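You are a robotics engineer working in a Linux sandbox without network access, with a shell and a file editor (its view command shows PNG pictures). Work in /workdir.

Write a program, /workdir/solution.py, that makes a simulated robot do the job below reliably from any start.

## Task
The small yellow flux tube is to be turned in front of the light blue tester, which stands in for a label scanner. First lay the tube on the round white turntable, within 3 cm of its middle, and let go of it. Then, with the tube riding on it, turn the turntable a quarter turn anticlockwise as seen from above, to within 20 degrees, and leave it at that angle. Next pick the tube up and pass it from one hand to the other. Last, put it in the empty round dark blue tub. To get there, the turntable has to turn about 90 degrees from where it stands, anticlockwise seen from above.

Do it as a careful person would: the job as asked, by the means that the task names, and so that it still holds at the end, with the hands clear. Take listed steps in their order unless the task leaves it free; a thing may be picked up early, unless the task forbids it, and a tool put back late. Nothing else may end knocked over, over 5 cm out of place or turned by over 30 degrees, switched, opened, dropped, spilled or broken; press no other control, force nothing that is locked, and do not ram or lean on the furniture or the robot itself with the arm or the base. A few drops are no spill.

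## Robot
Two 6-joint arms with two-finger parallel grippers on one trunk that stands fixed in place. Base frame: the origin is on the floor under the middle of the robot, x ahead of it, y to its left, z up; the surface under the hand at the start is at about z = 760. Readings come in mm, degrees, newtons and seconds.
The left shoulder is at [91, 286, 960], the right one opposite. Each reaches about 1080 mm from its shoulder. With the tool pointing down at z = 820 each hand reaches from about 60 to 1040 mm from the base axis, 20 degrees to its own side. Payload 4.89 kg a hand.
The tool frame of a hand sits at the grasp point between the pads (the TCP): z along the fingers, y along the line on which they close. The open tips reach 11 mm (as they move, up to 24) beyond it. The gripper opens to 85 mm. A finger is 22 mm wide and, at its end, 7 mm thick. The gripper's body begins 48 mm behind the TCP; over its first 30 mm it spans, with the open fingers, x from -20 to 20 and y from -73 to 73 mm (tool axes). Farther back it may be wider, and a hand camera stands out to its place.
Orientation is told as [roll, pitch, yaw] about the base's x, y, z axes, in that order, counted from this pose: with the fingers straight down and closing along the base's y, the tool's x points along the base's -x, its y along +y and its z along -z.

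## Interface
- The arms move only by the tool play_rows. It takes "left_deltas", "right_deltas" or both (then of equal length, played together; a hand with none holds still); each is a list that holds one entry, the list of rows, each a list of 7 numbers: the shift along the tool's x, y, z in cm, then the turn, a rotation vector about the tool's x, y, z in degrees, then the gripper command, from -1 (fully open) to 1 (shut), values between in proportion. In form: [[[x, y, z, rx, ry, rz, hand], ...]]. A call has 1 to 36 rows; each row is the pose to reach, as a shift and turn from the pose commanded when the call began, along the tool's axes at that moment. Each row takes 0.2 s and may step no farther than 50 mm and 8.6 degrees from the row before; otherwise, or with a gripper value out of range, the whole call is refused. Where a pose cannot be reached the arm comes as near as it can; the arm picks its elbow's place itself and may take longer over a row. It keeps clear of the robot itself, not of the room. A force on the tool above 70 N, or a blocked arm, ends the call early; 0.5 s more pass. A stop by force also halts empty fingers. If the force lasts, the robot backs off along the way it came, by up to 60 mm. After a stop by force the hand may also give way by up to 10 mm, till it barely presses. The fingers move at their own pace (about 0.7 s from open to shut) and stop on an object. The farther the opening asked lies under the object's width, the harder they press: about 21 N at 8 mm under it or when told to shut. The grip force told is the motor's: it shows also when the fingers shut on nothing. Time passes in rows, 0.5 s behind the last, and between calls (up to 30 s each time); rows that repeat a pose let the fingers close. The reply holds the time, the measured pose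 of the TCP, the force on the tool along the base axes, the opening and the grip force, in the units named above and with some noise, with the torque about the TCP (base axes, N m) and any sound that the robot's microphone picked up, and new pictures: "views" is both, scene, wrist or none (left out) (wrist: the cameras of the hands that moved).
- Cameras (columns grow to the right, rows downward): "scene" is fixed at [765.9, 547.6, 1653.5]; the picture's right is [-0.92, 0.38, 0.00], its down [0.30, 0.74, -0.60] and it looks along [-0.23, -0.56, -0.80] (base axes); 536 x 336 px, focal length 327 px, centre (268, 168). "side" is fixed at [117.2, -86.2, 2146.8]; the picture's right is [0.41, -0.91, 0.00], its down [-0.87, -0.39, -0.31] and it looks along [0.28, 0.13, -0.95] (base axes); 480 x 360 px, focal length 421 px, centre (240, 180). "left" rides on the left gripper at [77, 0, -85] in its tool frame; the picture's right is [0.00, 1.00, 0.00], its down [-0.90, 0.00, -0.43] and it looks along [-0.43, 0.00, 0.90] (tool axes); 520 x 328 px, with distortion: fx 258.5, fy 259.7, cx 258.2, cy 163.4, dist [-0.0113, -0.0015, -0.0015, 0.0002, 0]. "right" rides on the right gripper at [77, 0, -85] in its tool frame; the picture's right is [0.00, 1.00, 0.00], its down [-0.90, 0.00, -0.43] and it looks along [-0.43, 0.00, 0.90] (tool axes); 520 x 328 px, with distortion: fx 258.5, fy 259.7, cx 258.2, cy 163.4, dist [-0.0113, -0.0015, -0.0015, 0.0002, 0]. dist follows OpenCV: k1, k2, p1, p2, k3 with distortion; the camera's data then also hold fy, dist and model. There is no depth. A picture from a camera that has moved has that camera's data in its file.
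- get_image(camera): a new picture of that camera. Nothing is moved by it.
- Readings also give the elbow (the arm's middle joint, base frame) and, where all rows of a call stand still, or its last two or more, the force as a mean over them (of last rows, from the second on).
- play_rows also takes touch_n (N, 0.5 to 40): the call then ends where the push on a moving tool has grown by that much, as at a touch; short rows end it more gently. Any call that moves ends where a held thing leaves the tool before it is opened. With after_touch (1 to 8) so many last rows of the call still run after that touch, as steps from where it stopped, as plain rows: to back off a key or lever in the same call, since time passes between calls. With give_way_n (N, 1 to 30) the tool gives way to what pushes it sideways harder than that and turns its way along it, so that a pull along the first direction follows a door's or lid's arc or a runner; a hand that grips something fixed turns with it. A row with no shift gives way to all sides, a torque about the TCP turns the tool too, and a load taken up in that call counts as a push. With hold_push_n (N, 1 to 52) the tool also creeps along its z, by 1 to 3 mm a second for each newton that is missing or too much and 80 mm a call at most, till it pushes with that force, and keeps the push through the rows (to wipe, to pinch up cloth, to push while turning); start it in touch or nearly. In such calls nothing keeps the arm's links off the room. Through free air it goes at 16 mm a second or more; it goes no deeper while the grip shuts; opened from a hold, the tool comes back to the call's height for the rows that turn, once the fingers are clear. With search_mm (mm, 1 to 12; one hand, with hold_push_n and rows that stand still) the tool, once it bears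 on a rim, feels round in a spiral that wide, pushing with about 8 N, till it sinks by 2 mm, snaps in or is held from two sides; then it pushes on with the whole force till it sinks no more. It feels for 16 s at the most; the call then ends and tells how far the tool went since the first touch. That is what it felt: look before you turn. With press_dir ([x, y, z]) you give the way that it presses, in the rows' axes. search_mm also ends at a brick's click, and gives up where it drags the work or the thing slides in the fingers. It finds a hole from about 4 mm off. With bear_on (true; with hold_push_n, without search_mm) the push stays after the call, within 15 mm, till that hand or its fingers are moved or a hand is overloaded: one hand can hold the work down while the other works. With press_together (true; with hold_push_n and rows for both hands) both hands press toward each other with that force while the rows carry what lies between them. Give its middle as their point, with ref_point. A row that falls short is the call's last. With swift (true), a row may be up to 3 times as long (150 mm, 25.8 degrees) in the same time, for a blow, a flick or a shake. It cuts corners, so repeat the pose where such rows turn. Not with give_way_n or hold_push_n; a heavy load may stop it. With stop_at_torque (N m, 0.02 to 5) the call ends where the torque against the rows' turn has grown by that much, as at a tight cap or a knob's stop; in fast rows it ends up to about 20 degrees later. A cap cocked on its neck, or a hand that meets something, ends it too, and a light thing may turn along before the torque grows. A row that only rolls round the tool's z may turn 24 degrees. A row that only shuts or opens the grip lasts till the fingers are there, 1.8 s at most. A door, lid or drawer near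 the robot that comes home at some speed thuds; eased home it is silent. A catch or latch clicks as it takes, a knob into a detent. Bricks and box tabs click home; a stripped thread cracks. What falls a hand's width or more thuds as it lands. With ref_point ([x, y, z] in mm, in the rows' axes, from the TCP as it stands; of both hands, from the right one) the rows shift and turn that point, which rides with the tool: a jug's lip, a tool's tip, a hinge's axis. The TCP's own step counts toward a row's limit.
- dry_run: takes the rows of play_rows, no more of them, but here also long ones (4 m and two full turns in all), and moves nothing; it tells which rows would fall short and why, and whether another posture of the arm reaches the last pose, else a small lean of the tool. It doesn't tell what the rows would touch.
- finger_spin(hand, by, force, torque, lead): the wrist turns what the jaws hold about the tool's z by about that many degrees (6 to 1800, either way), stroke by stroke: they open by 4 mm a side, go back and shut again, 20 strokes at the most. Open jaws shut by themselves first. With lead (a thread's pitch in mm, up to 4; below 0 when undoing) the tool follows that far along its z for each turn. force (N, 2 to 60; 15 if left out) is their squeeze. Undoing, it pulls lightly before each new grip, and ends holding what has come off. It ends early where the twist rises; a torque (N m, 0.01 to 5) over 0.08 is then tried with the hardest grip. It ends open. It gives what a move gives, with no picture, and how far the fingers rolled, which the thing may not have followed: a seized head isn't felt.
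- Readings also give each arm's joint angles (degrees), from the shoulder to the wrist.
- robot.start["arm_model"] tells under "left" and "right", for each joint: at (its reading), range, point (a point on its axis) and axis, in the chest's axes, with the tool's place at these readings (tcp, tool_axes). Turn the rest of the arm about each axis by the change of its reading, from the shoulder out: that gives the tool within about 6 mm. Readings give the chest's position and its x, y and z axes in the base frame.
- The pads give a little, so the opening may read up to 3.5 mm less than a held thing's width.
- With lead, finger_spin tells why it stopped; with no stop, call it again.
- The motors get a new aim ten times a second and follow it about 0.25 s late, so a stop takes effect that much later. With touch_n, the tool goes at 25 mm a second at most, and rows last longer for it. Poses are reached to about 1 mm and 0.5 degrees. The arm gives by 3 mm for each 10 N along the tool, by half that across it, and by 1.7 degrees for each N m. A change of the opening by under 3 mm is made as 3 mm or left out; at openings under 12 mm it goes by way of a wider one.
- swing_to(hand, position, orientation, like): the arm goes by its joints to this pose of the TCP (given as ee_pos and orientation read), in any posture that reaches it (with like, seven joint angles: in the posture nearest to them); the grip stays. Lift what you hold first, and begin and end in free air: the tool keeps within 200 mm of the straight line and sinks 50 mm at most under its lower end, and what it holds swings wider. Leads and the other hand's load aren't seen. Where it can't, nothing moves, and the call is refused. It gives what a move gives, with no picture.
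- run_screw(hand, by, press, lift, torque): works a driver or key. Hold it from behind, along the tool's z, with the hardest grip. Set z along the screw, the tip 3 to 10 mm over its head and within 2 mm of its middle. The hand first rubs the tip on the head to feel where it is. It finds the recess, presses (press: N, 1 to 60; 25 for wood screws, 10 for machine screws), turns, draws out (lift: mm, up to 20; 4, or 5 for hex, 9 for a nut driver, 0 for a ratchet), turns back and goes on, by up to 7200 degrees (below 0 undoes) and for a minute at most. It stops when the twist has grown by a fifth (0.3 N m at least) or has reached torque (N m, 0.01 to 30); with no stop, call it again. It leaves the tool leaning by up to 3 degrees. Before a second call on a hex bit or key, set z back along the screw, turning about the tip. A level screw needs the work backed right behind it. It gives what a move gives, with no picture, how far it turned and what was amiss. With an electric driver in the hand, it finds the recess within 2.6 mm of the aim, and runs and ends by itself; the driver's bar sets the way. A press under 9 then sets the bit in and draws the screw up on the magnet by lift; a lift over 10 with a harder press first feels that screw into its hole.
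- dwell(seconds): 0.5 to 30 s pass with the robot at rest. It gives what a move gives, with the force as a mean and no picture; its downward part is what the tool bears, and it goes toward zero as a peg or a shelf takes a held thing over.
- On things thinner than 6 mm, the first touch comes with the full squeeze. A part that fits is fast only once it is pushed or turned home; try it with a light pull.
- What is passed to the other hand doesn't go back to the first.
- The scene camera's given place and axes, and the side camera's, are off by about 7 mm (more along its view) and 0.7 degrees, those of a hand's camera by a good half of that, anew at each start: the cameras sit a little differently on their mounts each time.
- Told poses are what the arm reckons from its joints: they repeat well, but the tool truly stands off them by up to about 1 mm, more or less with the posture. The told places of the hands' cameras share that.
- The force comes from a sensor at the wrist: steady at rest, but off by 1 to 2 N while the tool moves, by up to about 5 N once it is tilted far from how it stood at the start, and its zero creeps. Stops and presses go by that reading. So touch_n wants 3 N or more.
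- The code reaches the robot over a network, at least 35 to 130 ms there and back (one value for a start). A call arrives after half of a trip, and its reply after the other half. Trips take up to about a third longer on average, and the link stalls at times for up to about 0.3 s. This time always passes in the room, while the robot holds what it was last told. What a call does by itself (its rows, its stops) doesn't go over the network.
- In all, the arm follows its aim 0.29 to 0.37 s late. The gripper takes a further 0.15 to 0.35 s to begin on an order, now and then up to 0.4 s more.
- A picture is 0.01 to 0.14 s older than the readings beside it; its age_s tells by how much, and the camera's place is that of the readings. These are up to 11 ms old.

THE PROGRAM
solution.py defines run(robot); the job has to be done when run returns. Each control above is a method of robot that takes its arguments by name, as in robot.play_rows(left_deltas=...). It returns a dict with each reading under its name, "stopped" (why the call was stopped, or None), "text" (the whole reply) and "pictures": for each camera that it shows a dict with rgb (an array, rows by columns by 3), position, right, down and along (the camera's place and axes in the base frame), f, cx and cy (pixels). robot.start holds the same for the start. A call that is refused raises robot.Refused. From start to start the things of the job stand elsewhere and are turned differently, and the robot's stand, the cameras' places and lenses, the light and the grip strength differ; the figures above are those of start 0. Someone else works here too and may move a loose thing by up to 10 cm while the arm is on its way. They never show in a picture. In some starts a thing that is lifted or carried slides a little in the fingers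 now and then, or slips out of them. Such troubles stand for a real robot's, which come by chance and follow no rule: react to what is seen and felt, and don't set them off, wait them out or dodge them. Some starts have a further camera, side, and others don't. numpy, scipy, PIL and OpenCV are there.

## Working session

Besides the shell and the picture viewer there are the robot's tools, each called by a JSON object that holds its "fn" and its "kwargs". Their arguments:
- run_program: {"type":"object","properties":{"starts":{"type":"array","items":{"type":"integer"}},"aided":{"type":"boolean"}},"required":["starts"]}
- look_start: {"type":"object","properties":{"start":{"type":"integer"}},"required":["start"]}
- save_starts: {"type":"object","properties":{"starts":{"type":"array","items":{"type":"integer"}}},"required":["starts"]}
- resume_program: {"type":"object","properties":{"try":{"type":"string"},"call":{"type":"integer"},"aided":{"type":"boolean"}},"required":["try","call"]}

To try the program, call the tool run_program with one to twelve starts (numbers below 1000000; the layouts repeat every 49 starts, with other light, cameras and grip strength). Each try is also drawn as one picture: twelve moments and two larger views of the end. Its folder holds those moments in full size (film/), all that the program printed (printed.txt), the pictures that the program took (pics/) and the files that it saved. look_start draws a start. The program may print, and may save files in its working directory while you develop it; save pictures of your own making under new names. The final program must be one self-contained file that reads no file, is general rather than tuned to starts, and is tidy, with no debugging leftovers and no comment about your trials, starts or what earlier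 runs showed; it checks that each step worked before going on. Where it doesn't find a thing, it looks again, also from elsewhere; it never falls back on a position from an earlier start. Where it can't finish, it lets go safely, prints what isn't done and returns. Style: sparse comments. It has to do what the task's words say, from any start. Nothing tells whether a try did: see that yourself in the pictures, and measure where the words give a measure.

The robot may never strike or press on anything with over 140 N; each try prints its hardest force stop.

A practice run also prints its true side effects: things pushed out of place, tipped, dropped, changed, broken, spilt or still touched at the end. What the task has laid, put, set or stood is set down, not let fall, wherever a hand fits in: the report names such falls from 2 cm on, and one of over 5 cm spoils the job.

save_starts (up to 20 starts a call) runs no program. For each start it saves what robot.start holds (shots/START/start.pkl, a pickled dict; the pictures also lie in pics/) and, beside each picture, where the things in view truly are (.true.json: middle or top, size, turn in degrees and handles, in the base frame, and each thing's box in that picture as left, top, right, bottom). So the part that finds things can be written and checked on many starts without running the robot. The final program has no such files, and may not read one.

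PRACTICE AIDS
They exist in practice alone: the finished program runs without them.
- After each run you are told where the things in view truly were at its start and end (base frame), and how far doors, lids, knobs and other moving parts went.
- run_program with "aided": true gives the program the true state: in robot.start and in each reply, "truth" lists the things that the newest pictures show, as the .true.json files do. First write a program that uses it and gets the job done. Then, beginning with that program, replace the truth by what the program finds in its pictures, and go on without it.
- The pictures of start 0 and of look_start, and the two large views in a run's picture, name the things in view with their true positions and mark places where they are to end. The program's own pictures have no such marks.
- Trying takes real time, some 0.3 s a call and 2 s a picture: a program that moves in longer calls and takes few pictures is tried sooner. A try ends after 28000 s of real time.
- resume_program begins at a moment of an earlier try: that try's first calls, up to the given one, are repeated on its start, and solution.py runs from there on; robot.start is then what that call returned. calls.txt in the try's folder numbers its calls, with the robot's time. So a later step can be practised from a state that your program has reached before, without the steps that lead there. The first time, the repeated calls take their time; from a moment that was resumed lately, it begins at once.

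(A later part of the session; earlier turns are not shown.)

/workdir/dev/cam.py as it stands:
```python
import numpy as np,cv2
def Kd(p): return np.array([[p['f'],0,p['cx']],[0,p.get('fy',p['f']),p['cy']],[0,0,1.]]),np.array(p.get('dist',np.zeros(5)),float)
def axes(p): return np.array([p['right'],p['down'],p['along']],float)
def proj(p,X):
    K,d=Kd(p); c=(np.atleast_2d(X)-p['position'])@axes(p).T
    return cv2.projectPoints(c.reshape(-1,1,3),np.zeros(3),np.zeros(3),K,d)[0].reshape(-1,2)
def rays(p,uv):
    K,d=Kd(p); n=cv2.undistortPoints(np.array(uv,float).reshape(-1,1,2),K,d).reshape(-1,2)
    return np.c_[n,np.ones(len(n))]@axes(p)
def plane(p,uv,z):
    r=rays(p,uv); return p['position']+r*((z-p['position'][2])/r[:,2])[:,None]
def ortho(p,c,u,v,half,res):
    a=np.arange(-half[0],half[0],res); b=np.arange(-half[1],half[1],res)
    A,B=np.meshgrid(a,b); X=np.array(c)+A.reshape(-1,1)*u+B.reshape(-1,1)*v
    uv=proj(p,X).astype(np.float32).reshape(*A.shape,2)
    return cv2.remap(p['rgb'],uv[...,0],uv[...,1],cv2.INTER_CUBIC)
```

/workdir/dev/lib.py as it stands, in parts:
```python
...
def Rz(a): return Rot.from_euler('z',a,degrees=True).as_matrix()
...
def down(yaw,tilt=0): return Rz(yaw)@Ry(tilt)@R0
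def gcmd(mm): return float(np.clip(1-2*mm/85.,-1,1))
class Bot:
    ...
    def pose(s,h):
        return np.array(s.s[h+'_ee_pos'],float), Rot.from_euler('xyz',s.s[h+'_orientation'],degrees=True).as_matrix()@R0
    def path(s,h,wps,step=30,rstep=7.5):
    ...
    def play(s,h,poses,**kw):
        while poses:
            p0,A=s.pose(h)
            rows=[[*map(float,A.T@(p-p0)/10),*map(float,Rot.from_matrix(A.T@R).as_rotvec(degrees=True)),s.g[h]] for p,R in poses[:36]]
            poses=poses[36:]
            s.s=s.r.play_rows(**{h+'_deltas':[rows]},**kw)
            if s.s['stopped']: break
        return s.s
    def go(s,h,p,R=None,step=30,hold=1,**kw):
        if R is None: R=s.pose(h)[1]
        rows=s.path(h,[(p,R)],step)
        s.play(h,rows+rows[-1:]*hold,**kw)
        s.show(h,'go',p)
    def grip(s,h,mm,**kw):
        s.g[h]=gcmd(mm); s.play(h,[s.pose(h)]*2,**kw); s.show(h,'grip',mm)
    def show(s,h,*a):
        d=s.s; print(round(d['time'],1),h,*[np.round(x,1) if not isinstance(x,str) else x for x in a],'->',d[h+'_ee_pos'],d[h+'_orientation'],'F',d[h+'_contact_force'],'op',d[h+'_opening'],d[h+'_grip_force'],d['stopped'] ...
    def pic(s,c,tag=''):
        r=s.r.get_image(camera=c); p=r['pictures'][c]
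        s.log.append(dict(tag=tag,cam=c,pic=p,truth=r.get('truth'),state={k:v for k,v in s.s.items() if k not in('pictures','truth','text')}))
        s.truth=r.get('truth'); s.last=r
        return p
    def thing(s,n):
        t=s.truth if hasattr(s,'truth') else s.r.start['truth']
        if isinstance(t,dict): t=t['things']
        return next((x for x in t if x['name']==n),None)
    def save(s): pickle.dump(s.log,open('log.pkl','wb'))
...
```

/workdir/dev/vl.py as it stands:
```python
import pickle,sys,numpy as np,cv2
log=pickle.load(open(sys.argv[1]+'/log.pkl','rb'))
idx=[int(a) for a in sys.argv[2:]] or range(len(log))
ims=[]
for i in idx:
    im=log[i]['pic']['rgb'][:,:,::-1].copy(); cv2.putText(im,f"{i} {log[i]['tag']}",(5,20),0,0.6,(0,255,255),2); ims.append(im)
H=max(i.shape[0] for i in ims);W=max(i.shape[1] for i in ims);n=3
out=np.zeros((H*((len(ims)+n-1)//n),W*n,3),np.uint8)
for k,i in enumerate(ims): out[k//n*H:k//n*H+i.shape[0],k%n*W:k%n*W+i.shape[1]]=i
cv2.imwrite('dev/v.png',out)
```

{"fn": "run_program", "kwargs": {"starts": [4], "aided": true}}

```text
start 4: the program ran to its end; ended at 102 s after 78 calls; force stops 0; side effects: none; picture: runs/005_start4/film.png
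truly, at the start (base frame, mm): yellow flux tube middle [810.0, 375.0, 767.0], turned -45.0 degrees; turntable plate top [757.0, 92.0, 912.0], turned -135.0 degrees; turntable middle [757.0, 92.0, 906.0], turned to 0.0 degrees (shut 0.0, open 360.0); dark blue tub middle [424.0, -92.0, 803.0], turned 146.0 degrees; turntable base middle [757.0, 92.0, 895.0], turned -135.0 degrees; red test probe middle [467.0, -254.0, 769.0], turned 135.0 degrees; unwound stator core middle [757.0, 92.0, 825.0], turned -135.0 degrees
truly, at the end (base frame, mm): yellow flux tube middle [763.0, 93.0, 919.0], turned 1.0 degrees; turntable plate top [757.0, 92.0, 912.0], turned -46.0 degrees; turntable middle [757.0, 92.0, 906.0], turned to 88.7 degrees (shut 0.0, open 360.0); dark blue tub middle [424.0, -92.0, 803.0], turned 146.0 degrees; unwound stator core middle [757.0, 92.0, 825.0], turned -135.0 degrees; phase insulation paper middle [972.0, 142.0, 760.0], its own corners [[979.0, 163.0, 760.0], [945.0, 122.0, 760.0], [945.0, 122.0, 760.0], [1002.0, 132.0, 760.0]], 100% lying open; coil tester power key middle [905.0, -85.0, 796.0], slid to -0.0 (shut 0.0, open 2.0); coil tester test key middle [871.0, -119.0, 796.0], slid to -0.0 (shut 0.0, open 2.0); phase insulation paper middle [979.0, 207.0, 760.0], its own corners [[979.0, 238.0, 760.0], [952.0, 227.0, 760.0], [978.0, 173.0, 760.0], [999.0, 205.0, 760.0]], 100% lying open; phase insulation paper middle [1003.0, 243.0, 760.0], its own corners [[998.0, 272.0, 760.0], [982.0, 221.0, 761.0], [1006.0, 218.0, 760.0], [1023.0, 244.0, 761.0]], 100% lying open; red test probe middle [467.0, -254.0, 769.0], turned 135.0 degrees; phase insulation paper middle [1043.0, 259.0, 760.0], its own corners [[1067.0, 283.0, 760.0], [1013.0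, 267.0, 760.0], [1037.0, 240.0, 760.0], [1071.0, 252.0, 760.0]], 100% lying open; earth lead middle [764.0, -217.0, 766.0]
truly, parts that move: turntable turns from 0 (shut) to 360 (open) degrees: 0 at the start, -0.1 to 88.7 on the way, 88.7 at the end; coil tester power key slides from 0 (shut) to 2 (open) mm: -0 at the start, -0 to -0 on the way, -0 at the end; coil tester test key slides from 0 (shut) to 2 (open) mm: -0 at the start, -0 to -0 on the way, -0 at the end
d pose now lies on the row's line, as far along as the tool got
   tube ([758.0, 86.0, 919.0], -88.0, 3, [911.0, 926.0]) tt -0.0 [757.0, 92.0, 906.0]
82.5 left grip 40 -> [757.0, 92.3, 937.6] [0.3, -0.1, -89.0] F [0.0, 0.5, 0.6] op 40.6 0.0 
   tube ([758.0, 86.0, 919.0], -88.0, 3, [911.0, 926.0]) tt -0.0 [757.0, 92.0, 906.0]
83.9 left go [757.  92. 982.] -> [756.8, 92.3, 981.6] [-0.2, 0.1, -89.0] F [0.2, 0.1, -0.6] op 40.6 0.0 
   tube ([758.0, 86.0, 919.0], -88.0, 3, [911.0, 926.0]) tt -0.0 [757.0, 92.0, 906.0]
85.7 left grip 0 -> [756.8, 92.3, 981.6] [-0.2, 0.1, -89.0] F [0.2, 0.1, -0.5] op 0.0 20.4 
87.2 left go [806.5 141.5 982. ] -> [807.0, 141.0, 981.9] [-0.3, 0.1, -90.0] F [-0.2, 0.1, 0.0] op 0.0 20.4 
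   tube ([758.0, 86.0, 919.0], -88.0, 3, [911.0, 926.0]) tt -0.0 [757.0, 92.0, 906.0]
88.5 left go [806.5 141.5 944. ] -> [806.1, 141.6, 944.4] [0.2, -0.1, -90.0] F [0.0, -0.1, 1.4] op 0.0 20.2 
90.2 left go [806.5 141.5 927. ] -> [806.3, 140.9, 935.1] [0.2, 0.0, -90.0] F [-0.3, 0.4, 1.5] op 0.0 20.0 stopped in row 6 (left hand): the force on the tool changed by as much as was asked; the commanded pose now lies on the row's line, as far along as the tool got
93.5 left arc -> [776.2, 160.1, 935.0] [0.0, 0.0, -59.7] F [1.6, 0.6, 7.4] op 0.0 17.2 
[0.06, 0.14, 0.01] ["left joints allow a turn about the tool's z of: [120.0, -220.0]", 'chest position: [-0.2, -0.2, 960.0]', 'chest axes: [[1.0, 0.0, 0.0002], [0.0, 1.0, 0.0], [-0.0002, 0.0, 1.0]]']
   tube ([761.0, 87.0, 919.0], -59.0, 3, [911.0, 926.0]) tt 28.9 [757.0, 92.0, 906.0]
96.9 left arc -> [738.8, 160.2, 934.9] [0.1, -0.1, -30.3] F [1.7, 0.4, 6.3] op 0.0 17.0 
[0.01, 0.15, 0.02] ["left joints allow a turn about the tool's z of: [150.0, -190.0]", 'chest position: [-0.1, -0.2, 960.0]', 'chest axes: [[1.0, 0.0, 0.0001], [0.0, 1.0, 0.0], [-0.0001, 0.0, 1.0]]']
   tube ([762.0, 90.0, 919.0], -29.0, 3, [911.0, 926.0]) tt 59.0 [757.0, 92.0, 906.0]
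100.2 left arc -> [707.7, 141.6, 935.0] [0.0, 0.3, 0.1] F [-0.5, 1.9, 6.0] op 0.0 17.0 
[-0.06, -0.02, 0.0] ["left joints allow a turn about the tool's z of: [180.0, -160.0]", 'chest position: [-0.1, -0.2, 960.0]', 'chest axes: [[1.0, 0.0, 0.0002], [0.0, 1.0, 0.0], [-0.0002, 0.0, 1.0]]']
   tube ([763.0, 93.0, 919.0], 1.0, 3, [911.0, 926.0]) tt 88.7 [757.0, 92.0, 906.0]
101.8 left go [ 707.7  141.6 1015. ] -> [706.7, 141.4, 1012.2] [0.0, 0.3, 0.1] F [0.1, 0.0, -0.4] op 0.0 20.1 
   tube ([763.0, 93.0, 919.0], 1.0, 3, [911.0, 926.0]) tt 88.7 [757.0, 92.0, 906.0]
```

```bash
cd /workdir; cut -c1-150 runs/005_start4/printed.txt | sed 's/ tt .*//' | head -72; python3 dev/vl.py runs/005_start4 1 2 3 6 8 10 11 12 15
```

```text
3.5 left go [810. 375. 967.] -> [810.3, 375.0, 967.3] [0.1, 0.0, -45.1] F [-0.1, 0.7, 0.1] op 85.0 0.1 
   tube ([810.0, 375.0, 767.0], -45.0, 0, [760.0, 774.0])
5.7 left grip 0 -> [810.2, 374.7, 966.9] [0.0, 0.0, -45.0] F [-0.3, 0.7, 0.1] op 0.0 14.0 
7.8 left go [767.6 417.4 806. ] -> [767.4, 417.7, 806.3] [0.0, 0.0, -45.0] F [0.5, 0.6, 0.0] op 0.0 14.5 
10.4 left go [767.6 417.4 778. ] -> [767.7, 418.0, 783.4] [0.0, 0.0, -45.0] F [-0.1, 0.0, 0.9] op 0.0 13.9 stopped in row 10 (left hand): the force on
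11.5 left go [767.6 417.4 810. ] -> [767.7, 416.4, 809.8] [0.0, 0.0, -45.0] F [0.6, 0.2, -0.8] op 0.0 13.6 
12.6 left go [783.1 401.9 806. ] -> [782.9, 402.4, 806.4] [0.0, 0.1, -45.0] F [0.2, 0.6, 0.2] op 0.0 14.5 
15.2 left go [783.1 401.9 778. ] -> [783.9, 402.2, 783.4] [0.0, 0.1, -45.0] F [-0.7, 0.2, 1.4] op 0.0 14.4 stopped in row 10 (left hand): the force on
16.3 left go [783.1 401.9 810. ] -> [782.5, 401.6, 810.0] [0.0, 0.0, -45.0] F [0.3, 0.6, -0.9] op 0.0 13.9 
17.3 left go [790.2 394.8 806. ] -> [789.4, 394.7, 805.4] [0.0, 0.1, -45.0] F [0.3, 0.7, 0.2] op 0.0 14.3 
20.0 left go [790.2 394.8 778. ] -> [790.9, 394.9, 783.5] [0.2, -0.4, -45.0] F [0.5, 0.0, 1.1] op 0.0 14.5 stopped in row 10 (left hand): the force on
21.1 left go [790.2 394.8 810. ] -> [790.4, 395.1, 809.5] [0.0, 0.1, -45.0] F [0.1, -0.1, -0.4] op 0.0 14.4 
22.2 left go [810. 375. 806.] -> [809.4, 374.4, 806.5] [0.0, 0.1, -45.0] F [0.2, 0.2, 0.0] op 0.0 13.8 
24.8 left go [810. 375. 778.] -> [809.9, 375.4, 783.5] [0.0, 0.1, -45.0] F [-0.2, -0.6, 0.2] op 0.0 14.3 stopped in row 10 (left hand): the force on t
25.9 left go [810. 375. 810.] -> [810.4, 374.8, 809.8] [-0.3, -0.2, -45.0] F [0.4, 0.1, -1.2] op 0.0 14.4 
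27.2 left go [832.6 352.4 806. ] -> [831.8, 352.4, 805.7] [0.2, -0.1, -45.0] F [0.2, 1.0, 0.0] op 0.0 14.4 
29.8 left go [832.6 352.4 778. ] -> [833.2, 352.5, 783.4] [0.2, 0.0, -45.0] F [0.6, -0.4, 0.9] op 0.0 14.1 stopped in row 10 (left hand): the force on
30.9 left go [832.6 352.4 810. ] -> [833.5, 352.3, 809.6] [-0.2, 0.1, -45.0] F [0.0, 0.4, -0.8] op 0.0 14.3 
   tube ([780.0, 310.0, 767.0], -89.0, 3, [759.0, 775.0])
32.7 left grip 40 -> [833.4, 352.2, 809.7] [-0.2, 0.1, -45.0] F [0.4, 0.4, -0.7] op 40.2 0.1 
34.8 left go [779.3 348.  786. ] -> [779.0, 348.0, 786.9] [-0.1, -0.1, -89.0] F [0.0, 0.2, 0.0] op 40.2 0.1 
36.5 left grip 0 -> [778.8, 348.0, 787.3] [0.0, -0.1, -89.0] F [-0.7, 0.2, 5.0] op 0.0 22.3 
   tube ([780.0, 309.0, 767.0], -87.0, 0, [760.0, 774.0])
38.8 left grip 40 -> [778.6, 348.0, 787.2] [-0.1, -0.1, -89.0] F [0.0, -0.4, -0.3] op 40.2 0.0 
39.9 left go [779.6 335.  786. ] -> [779.5, 335.3, 785.3] [-0.1, -0.1, -89.0] F [0.6, 0.4, -0.3] op 40.2 0.0 
41.6 left grip 0 -> [779.5, 335.3, 785.3] [-0.1, -0.1, -89.0] F [0.3, 0.2, 0.1] op 19.9 26.4 
   tube ([781.0, 309.0, 767.0], -88.0, 2, [760.0, 774.0])
43.4 left grip 40 -> [779.5, 335.3, 785.3] [-0.1, -0.1, -89.0] F [0.6, 0.2, -0.4] op 39.8 0.1 
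44.5 left go [779.8 322.  786. ] -> [779.9, 321.5, 785.5] [0.1, 0.4, -89.0] F [0.0, 0.6, 0.1] op 39.8 0.0 
46.1 left grip 0 -> [780.0, 321.7, 785.5] [0.1, 0.4, -89.0] F [0.1, 0.6, 0.4] op 19.9 26.5 
   tube ([781.0, 309.0, 767.0], -88.0, 4, [759.0, 775.0])
47.7 left grip 40 -> [780.0, 321.7, 785.5] [0.1, 0.4, -89.0] F [0.1, 0.7, 0.1] op 39.8 0.0 
48.8 left go [780. 310. 786.] -> [779.7, 309.7, 786.5] [-0.1, -0.1, -89.0] F [0.3, 0.8, -0.1] op 39.8 0.1 
50.5 left grip 0 -> [779.7, 309.6, 786.5] [-0.1, -0.1, -89.0] F [-0.1, 1.1, 0.0] op 18.7 27.1 
   tube ([781.0, 309.0, 767.0], -87.0, 2, [760.0, 774.0])
52.2 left grip 40 -> [779.6, 309.7, 786.5] [0.3, -0.3, -89.0] F [-0.2, 0.5, 0.4] op 40.6 0.0 
53.3 left go [780.2 298.  786. ] -> [780.5, 298.7, 785.5] [-0.2, -0.1, -89.0] F [0.0, 0.8, 0.3] op 40.6 0.2 
55.0 left grip 0 -> [780.5, 298.7, 785.6] [-0.2, 0.0, -89.0] F [0.4, 1.0, 0.0] op 17.6 26.9 
   tube ([781.0, 309.0, 767.0], -87.0, 3, [759.0, 775.0])
56.8 left grip 40 -> [780.5, 298.7, 785.6] [-0.2, 0.0, -89.0] F [0.2, 0.8, 0.2] op 40.6 0.0 
57.8 left go [780.4 288.  786. ] -> [780.3, 287.8, 786.5] [-0.2, 0.0, -89.0] F [0.4, 0.7, 0.3] op 40.6 0.0 
59.5 left grip 0 -> [780.3, 287.8, 786.4] [-0.2, 0.0, -89.0] F [0.3, 0.8, 0.0] op 16.0 26.9 
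   tube ([780.0, 309.0, 767.0], -88.0, 3, [759.0, 775.0])
61.1 left grip 40 -> [780.3, 287.8, 786.4] [-0.2, 0.0, -89.0] F [0.3, 0.8, 0.0] op 39.8 0.1 
62.2 left go [780.5 280.  786. ] -> [780.6, 279.4, 785.7] [-0.2, 0.0, -89.0] F [0.3, 0.3, 0.0] op 39.8 0.0 
63.9 left grip 0 -> [780.5, 279.5, 785.7] [0.3, -0.2, -89.0] F [0.5, -0.3, 0.4] op 12.9 26.7 
   tube ([780.0, 309.0, 767.0], -88.0, 2, [760.0, 775.0])
65.6 left grip 40 -> [780.4, 279.4, 785.7] [0.3, -0.2, -89.0] F [0.9, -0.3, 0.2] op 40.6 0.1 
66.7 left go [780.7 272.  786. ] -> [780.9, 272.6, 786.1] [-0.2, 0.0, -89.0] F [0.3, 1.1, 0.2] op 40.6 0.0 
68.4 left grip 0 -> [780.9, 272.6, 786.1] [0.1, 0.4, -89.0] F [0.2, 0.4, 0.7] op 12.1 26.7 
   tube ([780.0, 309.0, 767.0], -87.0, 2, [760.0, 775.0])
70.2 left grip 40 -> [780.9, 272.6, 786.1] [0.1, 0.4, -89.0] F [0.4, 0.4, 0.8] op 41.0 0.1 
71.5 left go [779.9 315.  786. ] -> [779.6, 315.0, 786.1] [-0.2, -0.1, -89.0] F [0.5, -0.9, 0.5] op 41.0 0.2 
73.1 left grip 0 -> [779.6, 314.8, 786.1] [-0.2, 0.0, -89.0] F [0.4, -0.9, 0.0] op 19.5 27.1 
   tube ([780.0, 309.0, 767.0], -88.0, 2, [760.0, 774.0])
75.5 left go [779.9 315.  980. ] -> [780.0, 315.3, 980.2] [-0.2, 0.0, -89.0] F [-0.1, 0.0, -0.6] op 19.5 27.4 
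   tube ([781.0, 309.0, 961.0], -88.0, 2, [954.0, 969.0])
78.1 left go [757.  92. 972.] -> [757.5, 92.0, 972.1] [0.2, -0.1, -89.1] F [0.2, 0.7, -0.5] op 19.5 26.7 
   tube ([758.0, 86.0, 953.0], -88.0, 3, [946.0, 961.0])
81.0 left go [757.  92. 927.] -> [757.0, 92.3, 937.6] [0.3, -0.1, -89.0] F [0.3, 0.3, 1.0] op 19.5 27.0 stopped in row 11 (left hand): the force on th
   tube ([758.0, 86.0, 919.0], -88.0, 3, [911.0, 926.0])
82.5 left grip 40 -> [757.0, 92.3, 937.6] [0.3, -0.1, -89.0] F [0.0, 0.5, 0.6] op 40.6 0.0 
   tube ([758.0, 86.0, 919.0], -88.0, 3, [911.0, 926.0])
83.9 left go [757.  92. 982.] -> [756.8, 92.3, 981.6] [-0.2, 0.1, -89.0] F [0.2, 0.1, -0.6] op 40.6 0.0 
   tube ([758.0, 86.0, 919.0], -88.0, 3, [911.0, 926.0])
85.7 left grip 0 -> [756.8, 92.3, 981.6] [-0.2, 0.1, -89.0] F [0.2, 0.1, -0.5] op 0.0 20.4 
87.2 left go [806.5 141.5 982. ] -> [807.0, 141.0, 981.9] [-0.3, 0.1, -90.0] F [-0.2, 0.1, 0.0] op 0.0 20.4 
   tube ([758.0, 86.0, 919.0], -88.0, 3, [911.0, 926.0])
88.5 left go [806.5 141.5 944. ] -> [806.1, 141.6, 944.4] [0.2, -0.1, -90.0] F [0.0, -0.1, 1.4] op 0.0 20.2 
90.2 left go [806.5 141.5 927. ] -> [806.3, 140.9, 935.1] [0.2, 0.0, -90.0] F [-0.3, 0.4, 1.5] op 0.0 20.0 stopped in row 6 (left hand): the force on 
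93.5 left arc -> [776.2, 160.1, 935.0] [0.0, 0.0, -59.7] F [1.6, 0.6, 7.4] op 0.0 17.2 
[0.06, 0.14, 0.01] ["left joints allow a turn about the tool's z of: [120.0, -220.0]", 'chest position: [-0.2, -0.2, 960.0]', 'chest axes: [[1.0, 0.0,
```

View /workdir/dev/v.png

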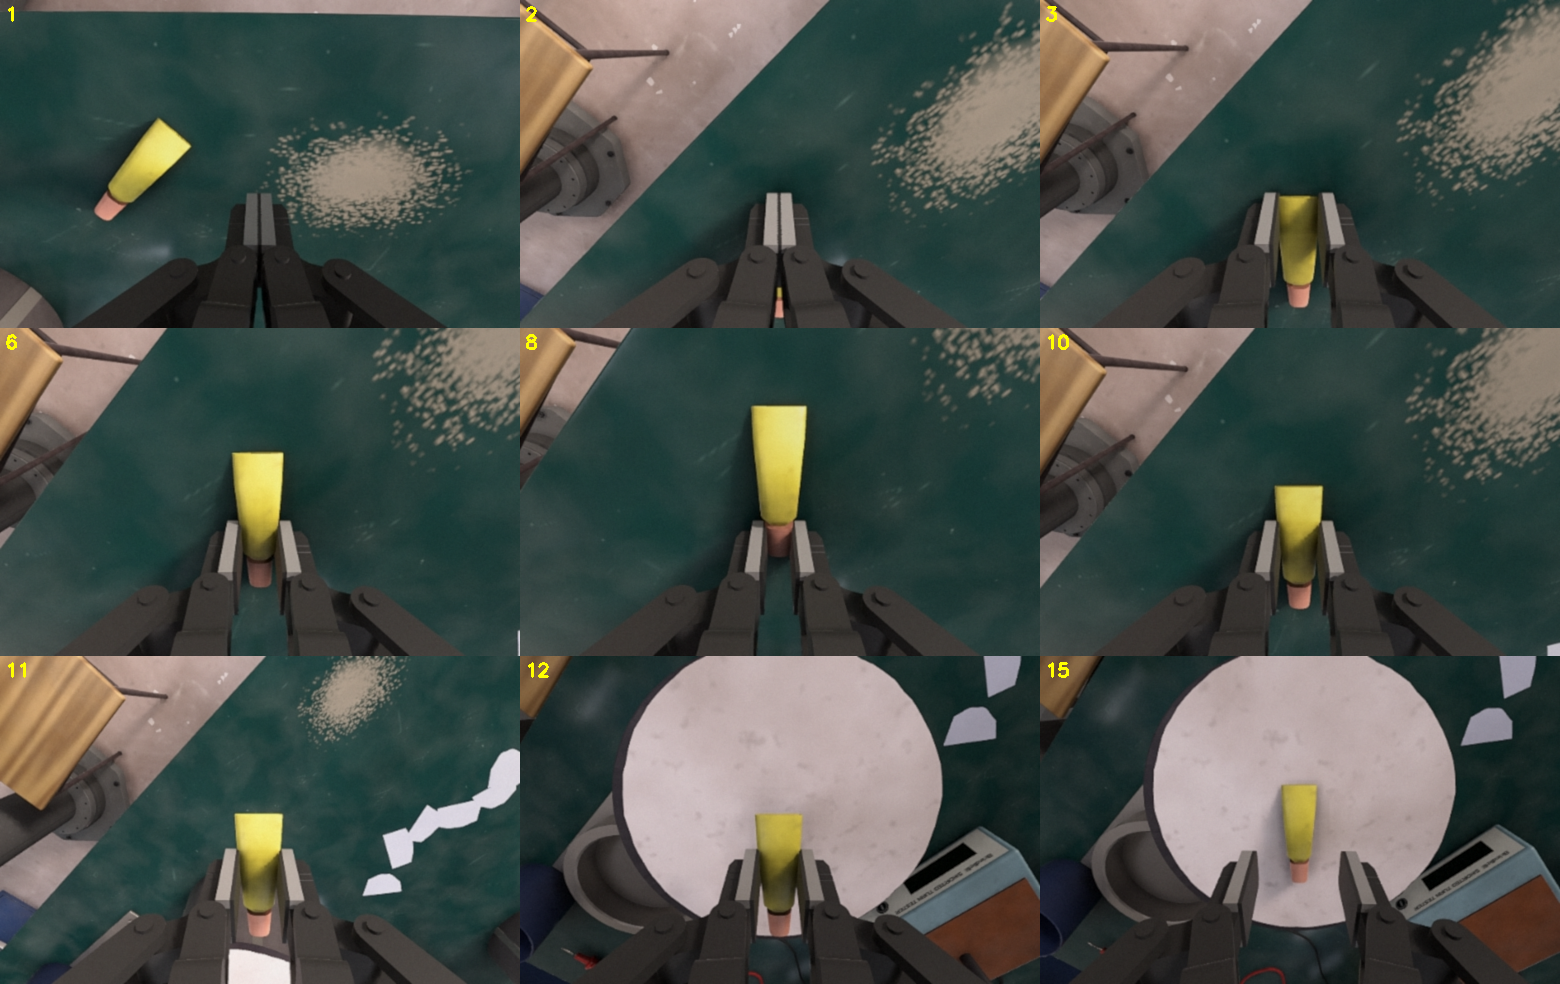

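```bash
cd /workdir; python3 - <<'E'
import sys;sys.path.insert(0,'dev')
from cam import *
import pickle
l1=pickle.load(open('runs/004_start1/log.pkl','rb'))
l2=pickle.load(open('runs/005_start4/log.pkl','rb'))
u=np.array([0,-1,0.]); v=np.array([-1,0,0.])
ims=[]
for p,c in ((l1[6]['pic'],[753,92,912]),(l2[15]['pic'],[757,92,912]),(l2[-1]['pic'],[757,92,912])):
    im=ortho(p,c,u,v,(120,120),0.4).copy()
    im=(255*(im/255.)**.6).astype(np.uint8)
    for r in (100,): cv2.circle(im,(300,300),int(r/.4),(255,0,0),1)
    cv2.drawMarker(im,(300,300),(255,0,0))
    ims.append(im)
cv2.imwrite('dev/v.png',np.hstack(ims)[:,:,::-1])
E
```

```text
(no output)
```

View /workdir/dev/v.png

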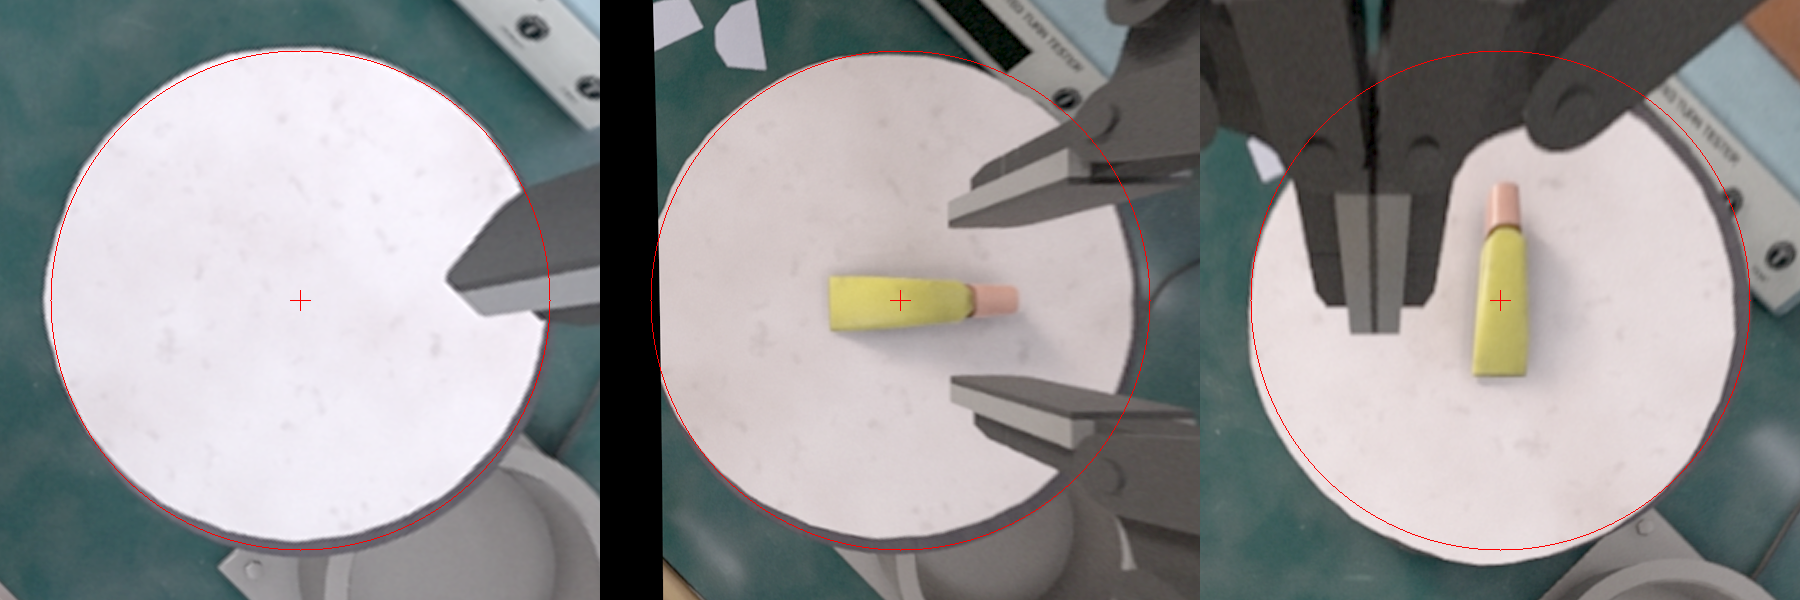

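```bash
cd /workdir; cat > dev/kin.py <<'E'
import sys;sys.path.insert(0,'dev')
from lib import *
from scipy.optimize import least_squares
AM=pickle.load(open('shots/0/start.pkl','rb'))['arm_model']
J=[0,1,3,4,5,6]
def fk(h,q):
    m=AM[h]; R=np.eye(3); t=np.array([0,0,960.]); pts=[]
    for j,a in zip(J,q):
        p=np.array(m['point'][j]); pts.append(R@p+t)
        Q=Rot.from_rotvec(np.array(m['axis'][j])*np.radians(a-m['at'][j])).as_matrix()
        t=t+R@(p-Q@p); R=R@Q
    return R@np.array(m['tcp'])+t, R@np.array(m['tool_axes']).T, pts
def ik(h,p,R,q0=None):
    if q0 is None: q0=np.array(AM[h]['at'])[J]
    def f(q):
        a,A,_=fk(h,q); return np.r_[a-p,300*Rot.from_matrix(A.T@R).as_rotvec()]
    r=least_squares(f,q0); return r.x,np.abs(r.fun).max()
def follow(h,poses):
    q=None
    for p,R in poses: q,e=ik(h,np.array(p,float),R,q)
    return q,e
if __name__=='__main__':
  for tt in ([721,127],[827,92],[757,163],[792,57]):
    for yaw in (-70,-90,-110):
        H=np.array([*tt,1010.])
        ql,el=follow('left',[(H,down(yaw*k/4)) for k in range(5)])
        qr,er=follow('right',[(H+Rz(yaw)@[50,0,0],down(yaw*k/6,50*k/6)) for k in range(7)])
        print(tt,yaw,ql.round(),round(el,1),qr.round(),round(er,1),[p.round().tolist() for p in fk('right',qr)[2][3:]])
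E
python3 dev/kin.py
```

```text
[721, 127] -70 [ 13.  32.  68. 100.  90. -57.] 0.0 [14. 48. 53. 93. 40. 81.] 0.0 [[736.0, -242.0, 1178.0], [705.0, -119.0, 1178.0], [775.0, -22.0, 1101.0]]
[721, 127] -90 [ 13.  32.  68. 100.  90. -77.] 0.0 [ 15.  38.  75. 130.  42. 112.] 0.0 [[661.0, -256.0, 1137.0], [628.0, -133.0, 1137.0], [721.0, -32.0, 1101.0]]
[721, 127] -110 [ 13.  32.  68. 100.  90. -97.] 0.0 [ 18.  34.  88. 158.  53. 140.] 0.0 [[602.0, -240.0, 1107.0], [563.0, -119.0, 1107.0], [667.0, -22.0, 1101.0]]
[827, 92] -70 [ 14.  51.  35.  86.  90. -56.] 0.0 [10. 74.  0. 63. 41. 75.] 1.2 [[832.0, -272.0, 1184.0], [809.0, -148.0, 1184.0], [880.0, -58.0, 1101.0]]
[827, 92] -90 [ 14.  51.  35.  86.  90. -76.] 0.0 [ 10.  50.  53. 115.  41. 106.] 0.0 [[754.0, -286.0, 1145.0], [731.0, -161.0, 1145.0], [827.0, -67.0, 1101.0]]
[827, 92] -110 [ 14.  51.  35.  86.  90. -96.] 0.0 [ 13.  43.  71. 147.  50. 135.] 0.0 [[692.0, -272.0, 1112.0], [664.0, -148.0, 1112.0], [773.0, -57.0, 1101.0]]
[757, 163] -70 [ 10.  35.  64.  98.  90. -60.] 0.0 [ 16.  91. -36.  51.  40.  84.] 0.0 [[777.0, -208.0, 1174.0], [742.0, -86.0, 1174.0], [811.0, 14.0, 1101.0]]
[757, 163] -90 [ 10.  35.  64.  98.  90. -80.] 0.0 [ 17. 106. -64.  61.  43. 115.] 0.0 [[703.0, -221.0, 1133.0], [666.0, -100.0, 1133.0], [757.0, 4.0, 1101.0]]
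[757, 163] -110 [  10.   35.   64.   98.   90. -100.] 0.0 [ 20.  40.  77. 155.  54. 142.] 0.0 [[644.0, -205.0, 1105.0], [601.0, -85.0, 1105.0], [703.0, 14.0, 1101.0]]
[792, 57] -70 [ 17.  48.  42.  89.  90. -53.] 0.0 [ 8. 56. 35. 78. 41. 72.] 0.0 [[795.0, -304.0, 1189.0], [776.0, -179.0, 1189.0], [846.0, -92.0, 1101.0]]
[792, 57] -90 [ 17.  48.  42.  89.  90. -73.] 0.0 [  8.  43.  66. 118.  41. 103.] 0.0 [[713.0, -318.0, 1149.0], [694.0, -193.0, 1149.0], [792.0, -102.0, 1101.0]]
[792, 57] -110 [ 17.  48.  42.  89.  90. -93.] 0.0 [ 10.  37.  81. 149.  49. 132.] 0.0 [[650.0, -305.0, 1114.0], [627.0, -180.0, 1114.0], [738.0, -92.0, 1101.0]]
```

```bash
cd /workdir; cat > dev/e3.py <<'E'
def run(robot):
    b=Bot(robot)
    L,Rr='left','right'
    def tube(h=L,tag=''):
        b.pic(h,tag); t=b.thing('yellow flux tube'); p,R=b.pose(h)
        print('   tube',tag,t and (t['centre'],t['yaw'],t['tilt'],t['foot_top_z'],'rel',(R.T@(t['centre']-p)).round(1)), 'tt', (b.thing('turntable') or {}).get('now'),(b.thing('turntable') or {}).get('centre'),'tub',(b.thing('dark blue tub') or {}).get('centre')); return t
    t=b.thing('yellow flux tube'); c=np.array(t['centre']); tt=np.array(b.thing('turntable plate')['top']); tub=np.array(b.thing('dark blue tub')['centre'])
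    b.go(Rr,[480,-230,1100],down(0))
    b.g[L]=gcmd(40)
    b.go(L,c+[0,0,220],down(-45))
    for k in range(3):
        t=tube(); c=np.array(t['centre']); u=Rz(t['yaw'])[:,0]; R=down(t['yaw'])
        b.go(L,c+[0,0,220],R); b.go(L,c+[0,0,55],R); t=tube()
        if np.linalg.norm(c-t['centre'])<3: break
        b.go(L,c+[0,0,220],R)
    b.go(L,[c[0],c[1],785],R,step=10); b.grip(L,0); tube()
    b.go(L,[c[0],c[1],975],R); tube()
    R=down(-5)
    b.go(L,tt+[0,0,60],R); tube(); b.go(L,tt+[0,0,36],R)
    b.go(L,tt+[0,0,15],R,step=3,touch_n=3,hold=0)
    b.grip(L,40); tube()
    b.go(L,tt+[0,0,70],R); tube()
    b.g[L]=1
    r=65; a0=85; e=np.array([4,-4,0])
    pos=lambda a,z: tt+e+[r*np.cos(np.radians(a)),r*np.sin(np.radians(a)),z]
    b.go(L,pos(a0,70),down(a0-180))
    b.go(L,pos(a0,32),down(a0-180))
    b.go(L,pos(a0,15),down(a0-180),step=3,touch_n=3,hold=0)
    z=b.pose(L)[0][2]-tt[2]
    rows=[(pos(a,z),down(a-180)) for a in np.linspace(a0,a0+90,28)]
    b.play(L,rows[:1]*3+rows+rows[-1:]*2,hold_push_n=7); b.show(L,'arc'); print(b.s[L+'_moment'])
    b.go(L,b.pose(L)[0]+[0,0,50]); b.g[L]=gcmd(40)
    b.go(L,tt+[0,0,100],down(-95)); t=tube(tag='turned')
    c=np.array(t['centre']); u=Rz(t['yaw'])[:,0]; R=down(t['yaw']-180); p=c+u*15
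    b.go(L,[p[0],p[1],965],R); b.go(L,[p[0],p[1],937],R,step=10); b.grip(L,0); tube(tag='pick2')
    H=np.array([tt[0],tt[1],1000.]); Y=-95
    b.go(L,H,down(Y)); tube(tag='up')
    hd=Rz(Y)[:,0]; beta=40
    Q=down(Y,90-beta); g=H+[0,0,-18]+hd*(15+19); tcp=g-Q[:,2]*15
    b.g[Rr]=gcmd(42)
    b.go(Rr,tcp-Q[:,2]*150,Q); tube(Rr,'far')
    b.go(Rr,tcp-Q[:,2]*45,Q); tube(Rr,'near')
    b.go(Rr,tcp,Q,step=6,touch_n=5); tube(Rr,'at'); b.pic('scene'); tube(L,'at'); print(b.s['text'].split('\n')[-2:])
    b.grip(Rr,0); b.show(L); tube(Rr,'both')
    b.grip(L,45); tube(Rr,'passed')
    b.go(L,H-hd*50+[0,0,30],down(Y)); b.go(L,H-hd*200+[-80,0,80],down(Y)); tube(Rr,'away')
    b.go(Rr,tub+[0,0,160],down(0)); tube(Rr,'over'); tub=np.array(b.thing('dark blue tub')['centre'])
    b.go(Rr,tub+[3,0,60],down(0)); tube(Rr,'over')
    b.go(Rr,tub+[3,0,0],down(0),step=4,touch_n=3,hold=0); tube(Rr,'down')
    b.grip(Rr,28); tube(Rr,'open')
    b.go(Rr,tub+[3,0,200],down(0)); b.go(Rr,tub+[60,0,200],down(0));tube(Rr,'end')
    b.save()
E
cat dev/lib.py dev/e3.py > solution.py
```

```text
(no output)
```

{"fn": "run_program", "kwargs": {"starts": [3], "aided": true}}

```text
start 3: the program ran to its end; ended at 81 s after 58 calls; force stops 0; side effects: none; picture: runs/006_start3/film.png
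truly, at the start (base frame, mm): yellow flux tube middle [729.0, 360.0, 767.0], turned -45.0 degrees; turntable plate top [721.0, 127.0, 912.0], turned -135.0 degrees; turntable middle [721.0, 127.0, 906.0], turned to 0.0 degrees (shut 0.0, open 360.0); dark blue tub middle [352.0, -96.0, 803.0], turned 141.0 degrees; unwound stator core middle [721.0, 127.0, 825.0], turned -135.0 degrees; earth lead middle [729.0, -182.0, 766.0]; red test probe middle [432.0, -219.0, 769.0], turned 135.0 degrees; coil tester test key middle [836.0, -83.0, 796.0], slid to -0.0 (shut 0.0, open 2.0); coil tester power key middle [869.0, -49.0, 796.0], slid to -0.0 (shut 0.0, open 2.0)
truly, at the end (base frame, mm): yellow flux tube middle [352.0, -80.0, 769.0], turned 169.0 degrees; turntable plate top [721.0, 127.0, 912.0], turned -39.0 degrees; turntable middle [721.0, 127.0, 906.0], turned to 95.8 degrees (shut 0.0, open 360.0); dark blue tub middle [352.0, -96.0, 803.0], turned 141.0 degrees; red test probe middle [432.0, -219.0, 769.0], turned 135.0 degrees; unwound stator core middle [721.0, 127.0, 825.0], turned -135.0 degrees; probe lead middle [612.0, -339.0, 764.0]; earth lead middle [729.0, -182.0, 766.0]; phase insulation paper middle [944.0, 242.0, 760.0], its own corners [[944.0, 274.0, 760.0], [916.0, 262.0, 760.0], [943.0, 208.0, 760.0], [964.0, 241.0, 760.0]], 100% lying open; phase insulation paper middle [968.0, 278.0, 760.0], its own corners [[963.0, 307.0, 760.0], [946.0, 257.0, 761.0], [971.0, 254.0, 760.0], [988.0, 280.0, 761.0]], 100% lying open; phase insulation paper middle [937.0, 178.0, 760.0], its own corners [[943.0, 198.0, 760.0], [910.0, 158.0, 760.0], [910.0, 158.0, 760.0], [967.0, 167.0, 760.0]], 100% lying open
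truly, parts that move: turntable turns from 0 (shut) to 360 (open) degrees: 0 at the start, -0.2 to 95.8 on the way, 95.8 at the end; coil tester test key slides from 0 (shut) to 2 (open) mm: -0 at the start, -0 to -0 on the way, -0 at the end; coil tester power key slides from 0 (shut) to 2 (open) mm: -0 at the start, -0 to -0 on the way, -0 at the end; test voltage dial turns from 0 (shut) to 100 (open) degrees: 0 at the start, 0 to 0 on the way, 0 at the end; high voltage key slides from 0 (shut) to 2 (open) mm: -0 at the start, -0 to -0 on the way, -0 at the end; insulation tester power key slides from 0 (shut) to 2 (open) mm: -0 at the start, -0 to -0 on the way, -0 at the end
2.2] [0.1, 49.8, -94.9] F [-0.4, -0.7, 0.8] op 21.2 43.4 
60.4 left -> [721.1, 127.7, 999.9] [0.2, 0.0, -95.0] F [1.3, -0.5, 0.1] op 16.8 43.9 
   tube both ([720.0, 113.0, 981.0], 85.0, 1, [974.0, 988.0], 'rel', array([12.3,  0.2, 31.9])) tt 95.8 [721.0, 127.0, 906.0] tub [352.0, -96.0, 803.0]
62.2 left grip 45 -> [720.1, 128.2, 1000.0] [0.2, 0.0, -95.0] F [-0.2, -0.1, -0.4] op 45.2 0.2 
   tube passed ([720.0, 113.0, 981.0], 85.0, 1, [974.0, 988.0], 'rel', array([12.4, -0.2, 31.8])) tt 95.8 [721.0, 127.0, 906.0] tub [352.0, -96.0, 803.0]
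63.7 left go [ 725.4  176.8 1030. ] -> [725.9, 176.3, 1030.1] [0.2, 0.0, -95.0] F [-0.5, 0.1, -0.8] op 45.2 0.1 
65.9 left go [ 658.4  326.2 1080. ] -> [658.2, 326.2, 1079.7] [-0.1, -0.4, -95.0] F [-0.3, -0.8, -0.3] op 45.2 0.1 
   tube away ([720.0, 113.0, 981.0], 85.0, 1, [974.0, 988.0], 'rel', array([12.2, -0.1, 31.5])) tt 95.8 [721.0, 127.0, 906.0] tub [352.0, -96.0, 803.0]
69.8 right go [352. -96. 963.] -> [352.5, -97.7, 962.2] [0.2, -0.1, 0.2] F [-0.9, 0.3, -0.7] op 21.2 43.9 
   tube over ([340.0, -98.0, 931.0], 180.0, 50, [901.0, 960.0], 'rel', array([12.6, -0.4, 31.2])) tt 95.8 [721.0, 127.0, 906.0] tub [352.0, -96.0, 803.0]
71.7 right go [355. -96. 863.] -> [355.0, -96.1, 863.2] [0.2, -0.1, 0.2] F [0.3, 0.2, 0.0] op 21.2 43.9 
   tube over ([343.0, -96.0, 832.0], 180.0, 50, [802.0, 861.0], 'rel', array([12.1,  0. , 31.2])) tt 95.8 [721.0, 127.0, 906.0] tub [352.0, -96.0, 803.0]
74.9 right go [355. -96. 803.] -> [355.4, -95.7, 823.7] [-0.1, 0.1, -0.1] F [-0.3, -0.2, 0.0] op 21.2 43.3 stopped in row 13 (right hand): the force on the tool changed by as much as was asked; the commanded pose now lies on the row's line, as far along as the tool got
   tube down ([342.0, -96.0, 793.0], 180.0, 47, [764.0, 822.0], 'rel', array([13.3, -0.3, 30.7])) tt 95.8 [721.0, 127.0, 906.0] tub [352.0, -96.0, 803.0]
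76.8 right grip 28 -> [355.4, -95.7, 823.9] [-0.1, 0.1, -0.1] F [-0.5, -0.4, -0.3] op 28.5 0.0 
   tube open ([352.0, -80.0, 769.0], 169.0, 169, [755.0, 782.0], 'rel', array([ 3.3, 15.8, 54.9])) tt 95.8 [721.0, 127.0, 906.0] tub [352.0, -96.0, 803.0]
79.1 right go [ 355.  -96. 1003.] -> [354.5, -95.7, 1003.5] [-0.1, 0.1, -0.1] F [0.4, 0.5, -0.6] op 28.5 0.1 
80.4 right go [ 412.  -96. 1003.] -> [412.4, -96.2, 1002.6] [-0.1, 0.2, -0.1] F [-0.5, 0.0, -0.5] op 28.5 0.1 
   tube end ([352.0, -80.0, 769.0], 169.0, 169, [755.0, 782.0], 'rel', array([ 59.6,  16.5, 233.8])) tt 95.8 [721.0, 127.0, 906.0] tub [352.0, -96.0, 803.0]
```

```bash
cd /workdir; cut -c1-175 runs/006_start3/printed.txt | sed 's/ tub .*//' | sed -n 18,48p; python3 dev/vl.py runs/006_start3 7 9 10 11 12 13 14 16 18 19 20 22
```

```text
24.4 left go [721. 127. 982.] -> [721.1, 126.9, 982.0] [0.1, 0.2, -5.1] F [-0.3, -0.1, 0.0] op 40.5 0.0 
   tube  ([722.0, 127.0, 919.0], -4.0, 0, [912.0, 926.0], 'rel', array([-1.1,  0.1, 63. ])) tt -0.0 [721.0, 127.0, 906.0]
27.9 left go [730.7 187.8 982. ] -> [730.5, 187.9, 981.9] [-0.1, 0.1, -94.8] F [-1.0, -0.2, 0.0] op 0.0 30.4 
29.3 left go [730.7 187.8 944. ] -> [730.5, 187.7, 944.2] [0.1, 0.0, -95.1] F [-0.3, -0.6, 0.2] op 0.0 30.4 
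31.0 left go [730.7 187.8 927. ] -> [731.1, 187.7, 935.5] [0.1, 0.0, -95.1] F [-0.1, -0.1, 0.8] op 0.0 31.0 stopped in row 6 (left hand): the force on the tool changed by as m
38.4 left arc -> [661.3, 128.9, 935.6] [0.0, -0.2, -4.8] F [2.6, 0.1, 7.8] op 0.0 33.7 
[0.08, 0.02, -0.03]
39.8 left go [661.3 128.9 985.6] -> [659.6, 128.5, 982.0] [0.0, 0.0, -4.8] F [-0.5, -0.3, -0.5] op 0.0 30.3 
43.4 left go [ 721.  127. 1012.] -> [721.0, 126.8, 1011.6] [-0.1, 0.1, -95.1] F [-0.2, -0.2, -0.2] op 40.0 0.0 
   tube turned ([722.0, 128.0, 919.0], 91.0, 0, [912.0, 926.0], 'rel', array([ 1.1,  1.1, 92.6])) tt 95.8 [721.0, 127.0, 906.0]
44.8 left go [721.7 143.  965. ] -> [722.5, 143.1, 965.4] [0.0, 0.0, -88.9] F [-0.4, -0.3, -0.4] op 40.0 0.0 
46.4 left go [721.7 143.  937. ] -> [722.1, 142.3, 937.1] [0.0, 0.0, -89.0] F [-0.6, -0.3, -0.1] op 40.0 0.0 
48.0 left grip 0 -> [722.1, 142.3, 937.1] [0.0, 0.0, -89.0] F [-0.2, 0.0, 0.2] op 16.8 43.6 
   tube pick2 ([722.0, 128.0, 919.0], 91.0, 0, [912.0, 926.0], 'rel', array([-14.3,  -0.3,  18.1])) tt 95.8 [721.0, 127.0, 906.0]
49.7 left go [ 721.  127. 1000.] -> [720.8, 127.6, 999.9] [0.1, 0.0, -95.1] F [0.0, -0.3, -0.3] op 16.8 43.7 
   tube up ([719.0, 113.0, 981.0], 85.0, 1, [974.0, 988.0], 'rel', array([-14.7,  -0.5,  18.9])) tt 95.8 [721.0, 127.0, 906.0]
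53.6 right go [ 707.   -32.8 1088.1] -> [707.0, -33.1, 1087.5] [0.2, 49.9, -95.0] F [0.4, -0.5, 1.0] op 42.0 0.1 
   tube far ([719.0, 113.0, 981.0], 85.0, 1, [974.0, 988.0], 'rel', array([ 13. ,  -1.4, 180.7])) tt 95.8 [721.0, 127.0, 906.0]
55.4 right go [ 714.    47.3 1020.6] -> [713.1, 48.0, 1020.5] [-0.5, 50.1, -95.4] F [0.5, -0.9, 1.2] op 42.0 0.0 
   tube near ([719.0, 113.0, 981.0], 85.0, 1, [974.0, 988.0], 'rel', array([11.6,  0.4, 75.4])) tt 95.8 [721.0, 127.0, 906.0]
58.3 right go [717.   81.7 991.6] -> [717.3, 80.9, 992.2] [0.2, 49.8, -94.8] F [1.0, -1.1, 0.6] op 42.0 0.1 
   tube at ([719.0, 113.0, 981.0], 85.0, 1, [974.0, 988.0], 'rel', array([12.2, -1.1, 31.8])) tt 95.8 [721.0, 127.0, 906.0]
   tube at ([719.0, 113.0, 981.0], 85.0, 1, [974.0, 988.0], 'rel', array([-14.8,  -0.5,  18.9])) tt 95.8 [721.0, 127.0, 906.0]
['chest position: [-0.0, 0.1, 960.0]', 'chest axes: [[1.0, 0.0, 0.0], [0.0, 1.0, 0.0], [0.0, 0.0, 1.0]]']
60.4 right grip 0 -> [717.0, 80.8, 992.2] [0.1, 49.8, -94.9] F [-0.4, -0.7, 0.8] op 21.2 43.4 
60.4 left -> [721.1, 127.7, 999.9] [0.2, 0.0, -95.0] F [1.3, -0.5, 0.1] op 16.8 43.9 
   tube both ([720.0, 113.0, 981.0], 85.0, 1, [974.0, 988.0], 'rel', array([12.3,  0.2, 31.9])) tt 95.8 [721.0, 127.0, 906.0]
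62.2 left grip 45 -> [720.1, 128.2, 1000.0] [0.2, 0.0, -95.0] F [-0.2, -0.1, -0.4] op 45.2 0.2 
   tube passed ([720.0, 113.0, 981.0], 85.0, 1, [974.0, 988.0], 'rel', array([12.4, -0.2, 31.8])) tt 95.8 [721.0, 127.0, 906.0]
63.7 left go [ 725.4  176.8 1030. ] -> [725.9, 176.3, 1030.1] [0.2, 0.0, -95.0] F [-0.5, 0.1, -0.8] op 45.2 0.1 
65.9 left go [ 658.4  326.2 1080. ] -> [658.2, 326.2, 1079.7] [-0.1, -0.4, -95.0] F [-0.3, -0.8, -0.3] op 45.2 0.1 
```

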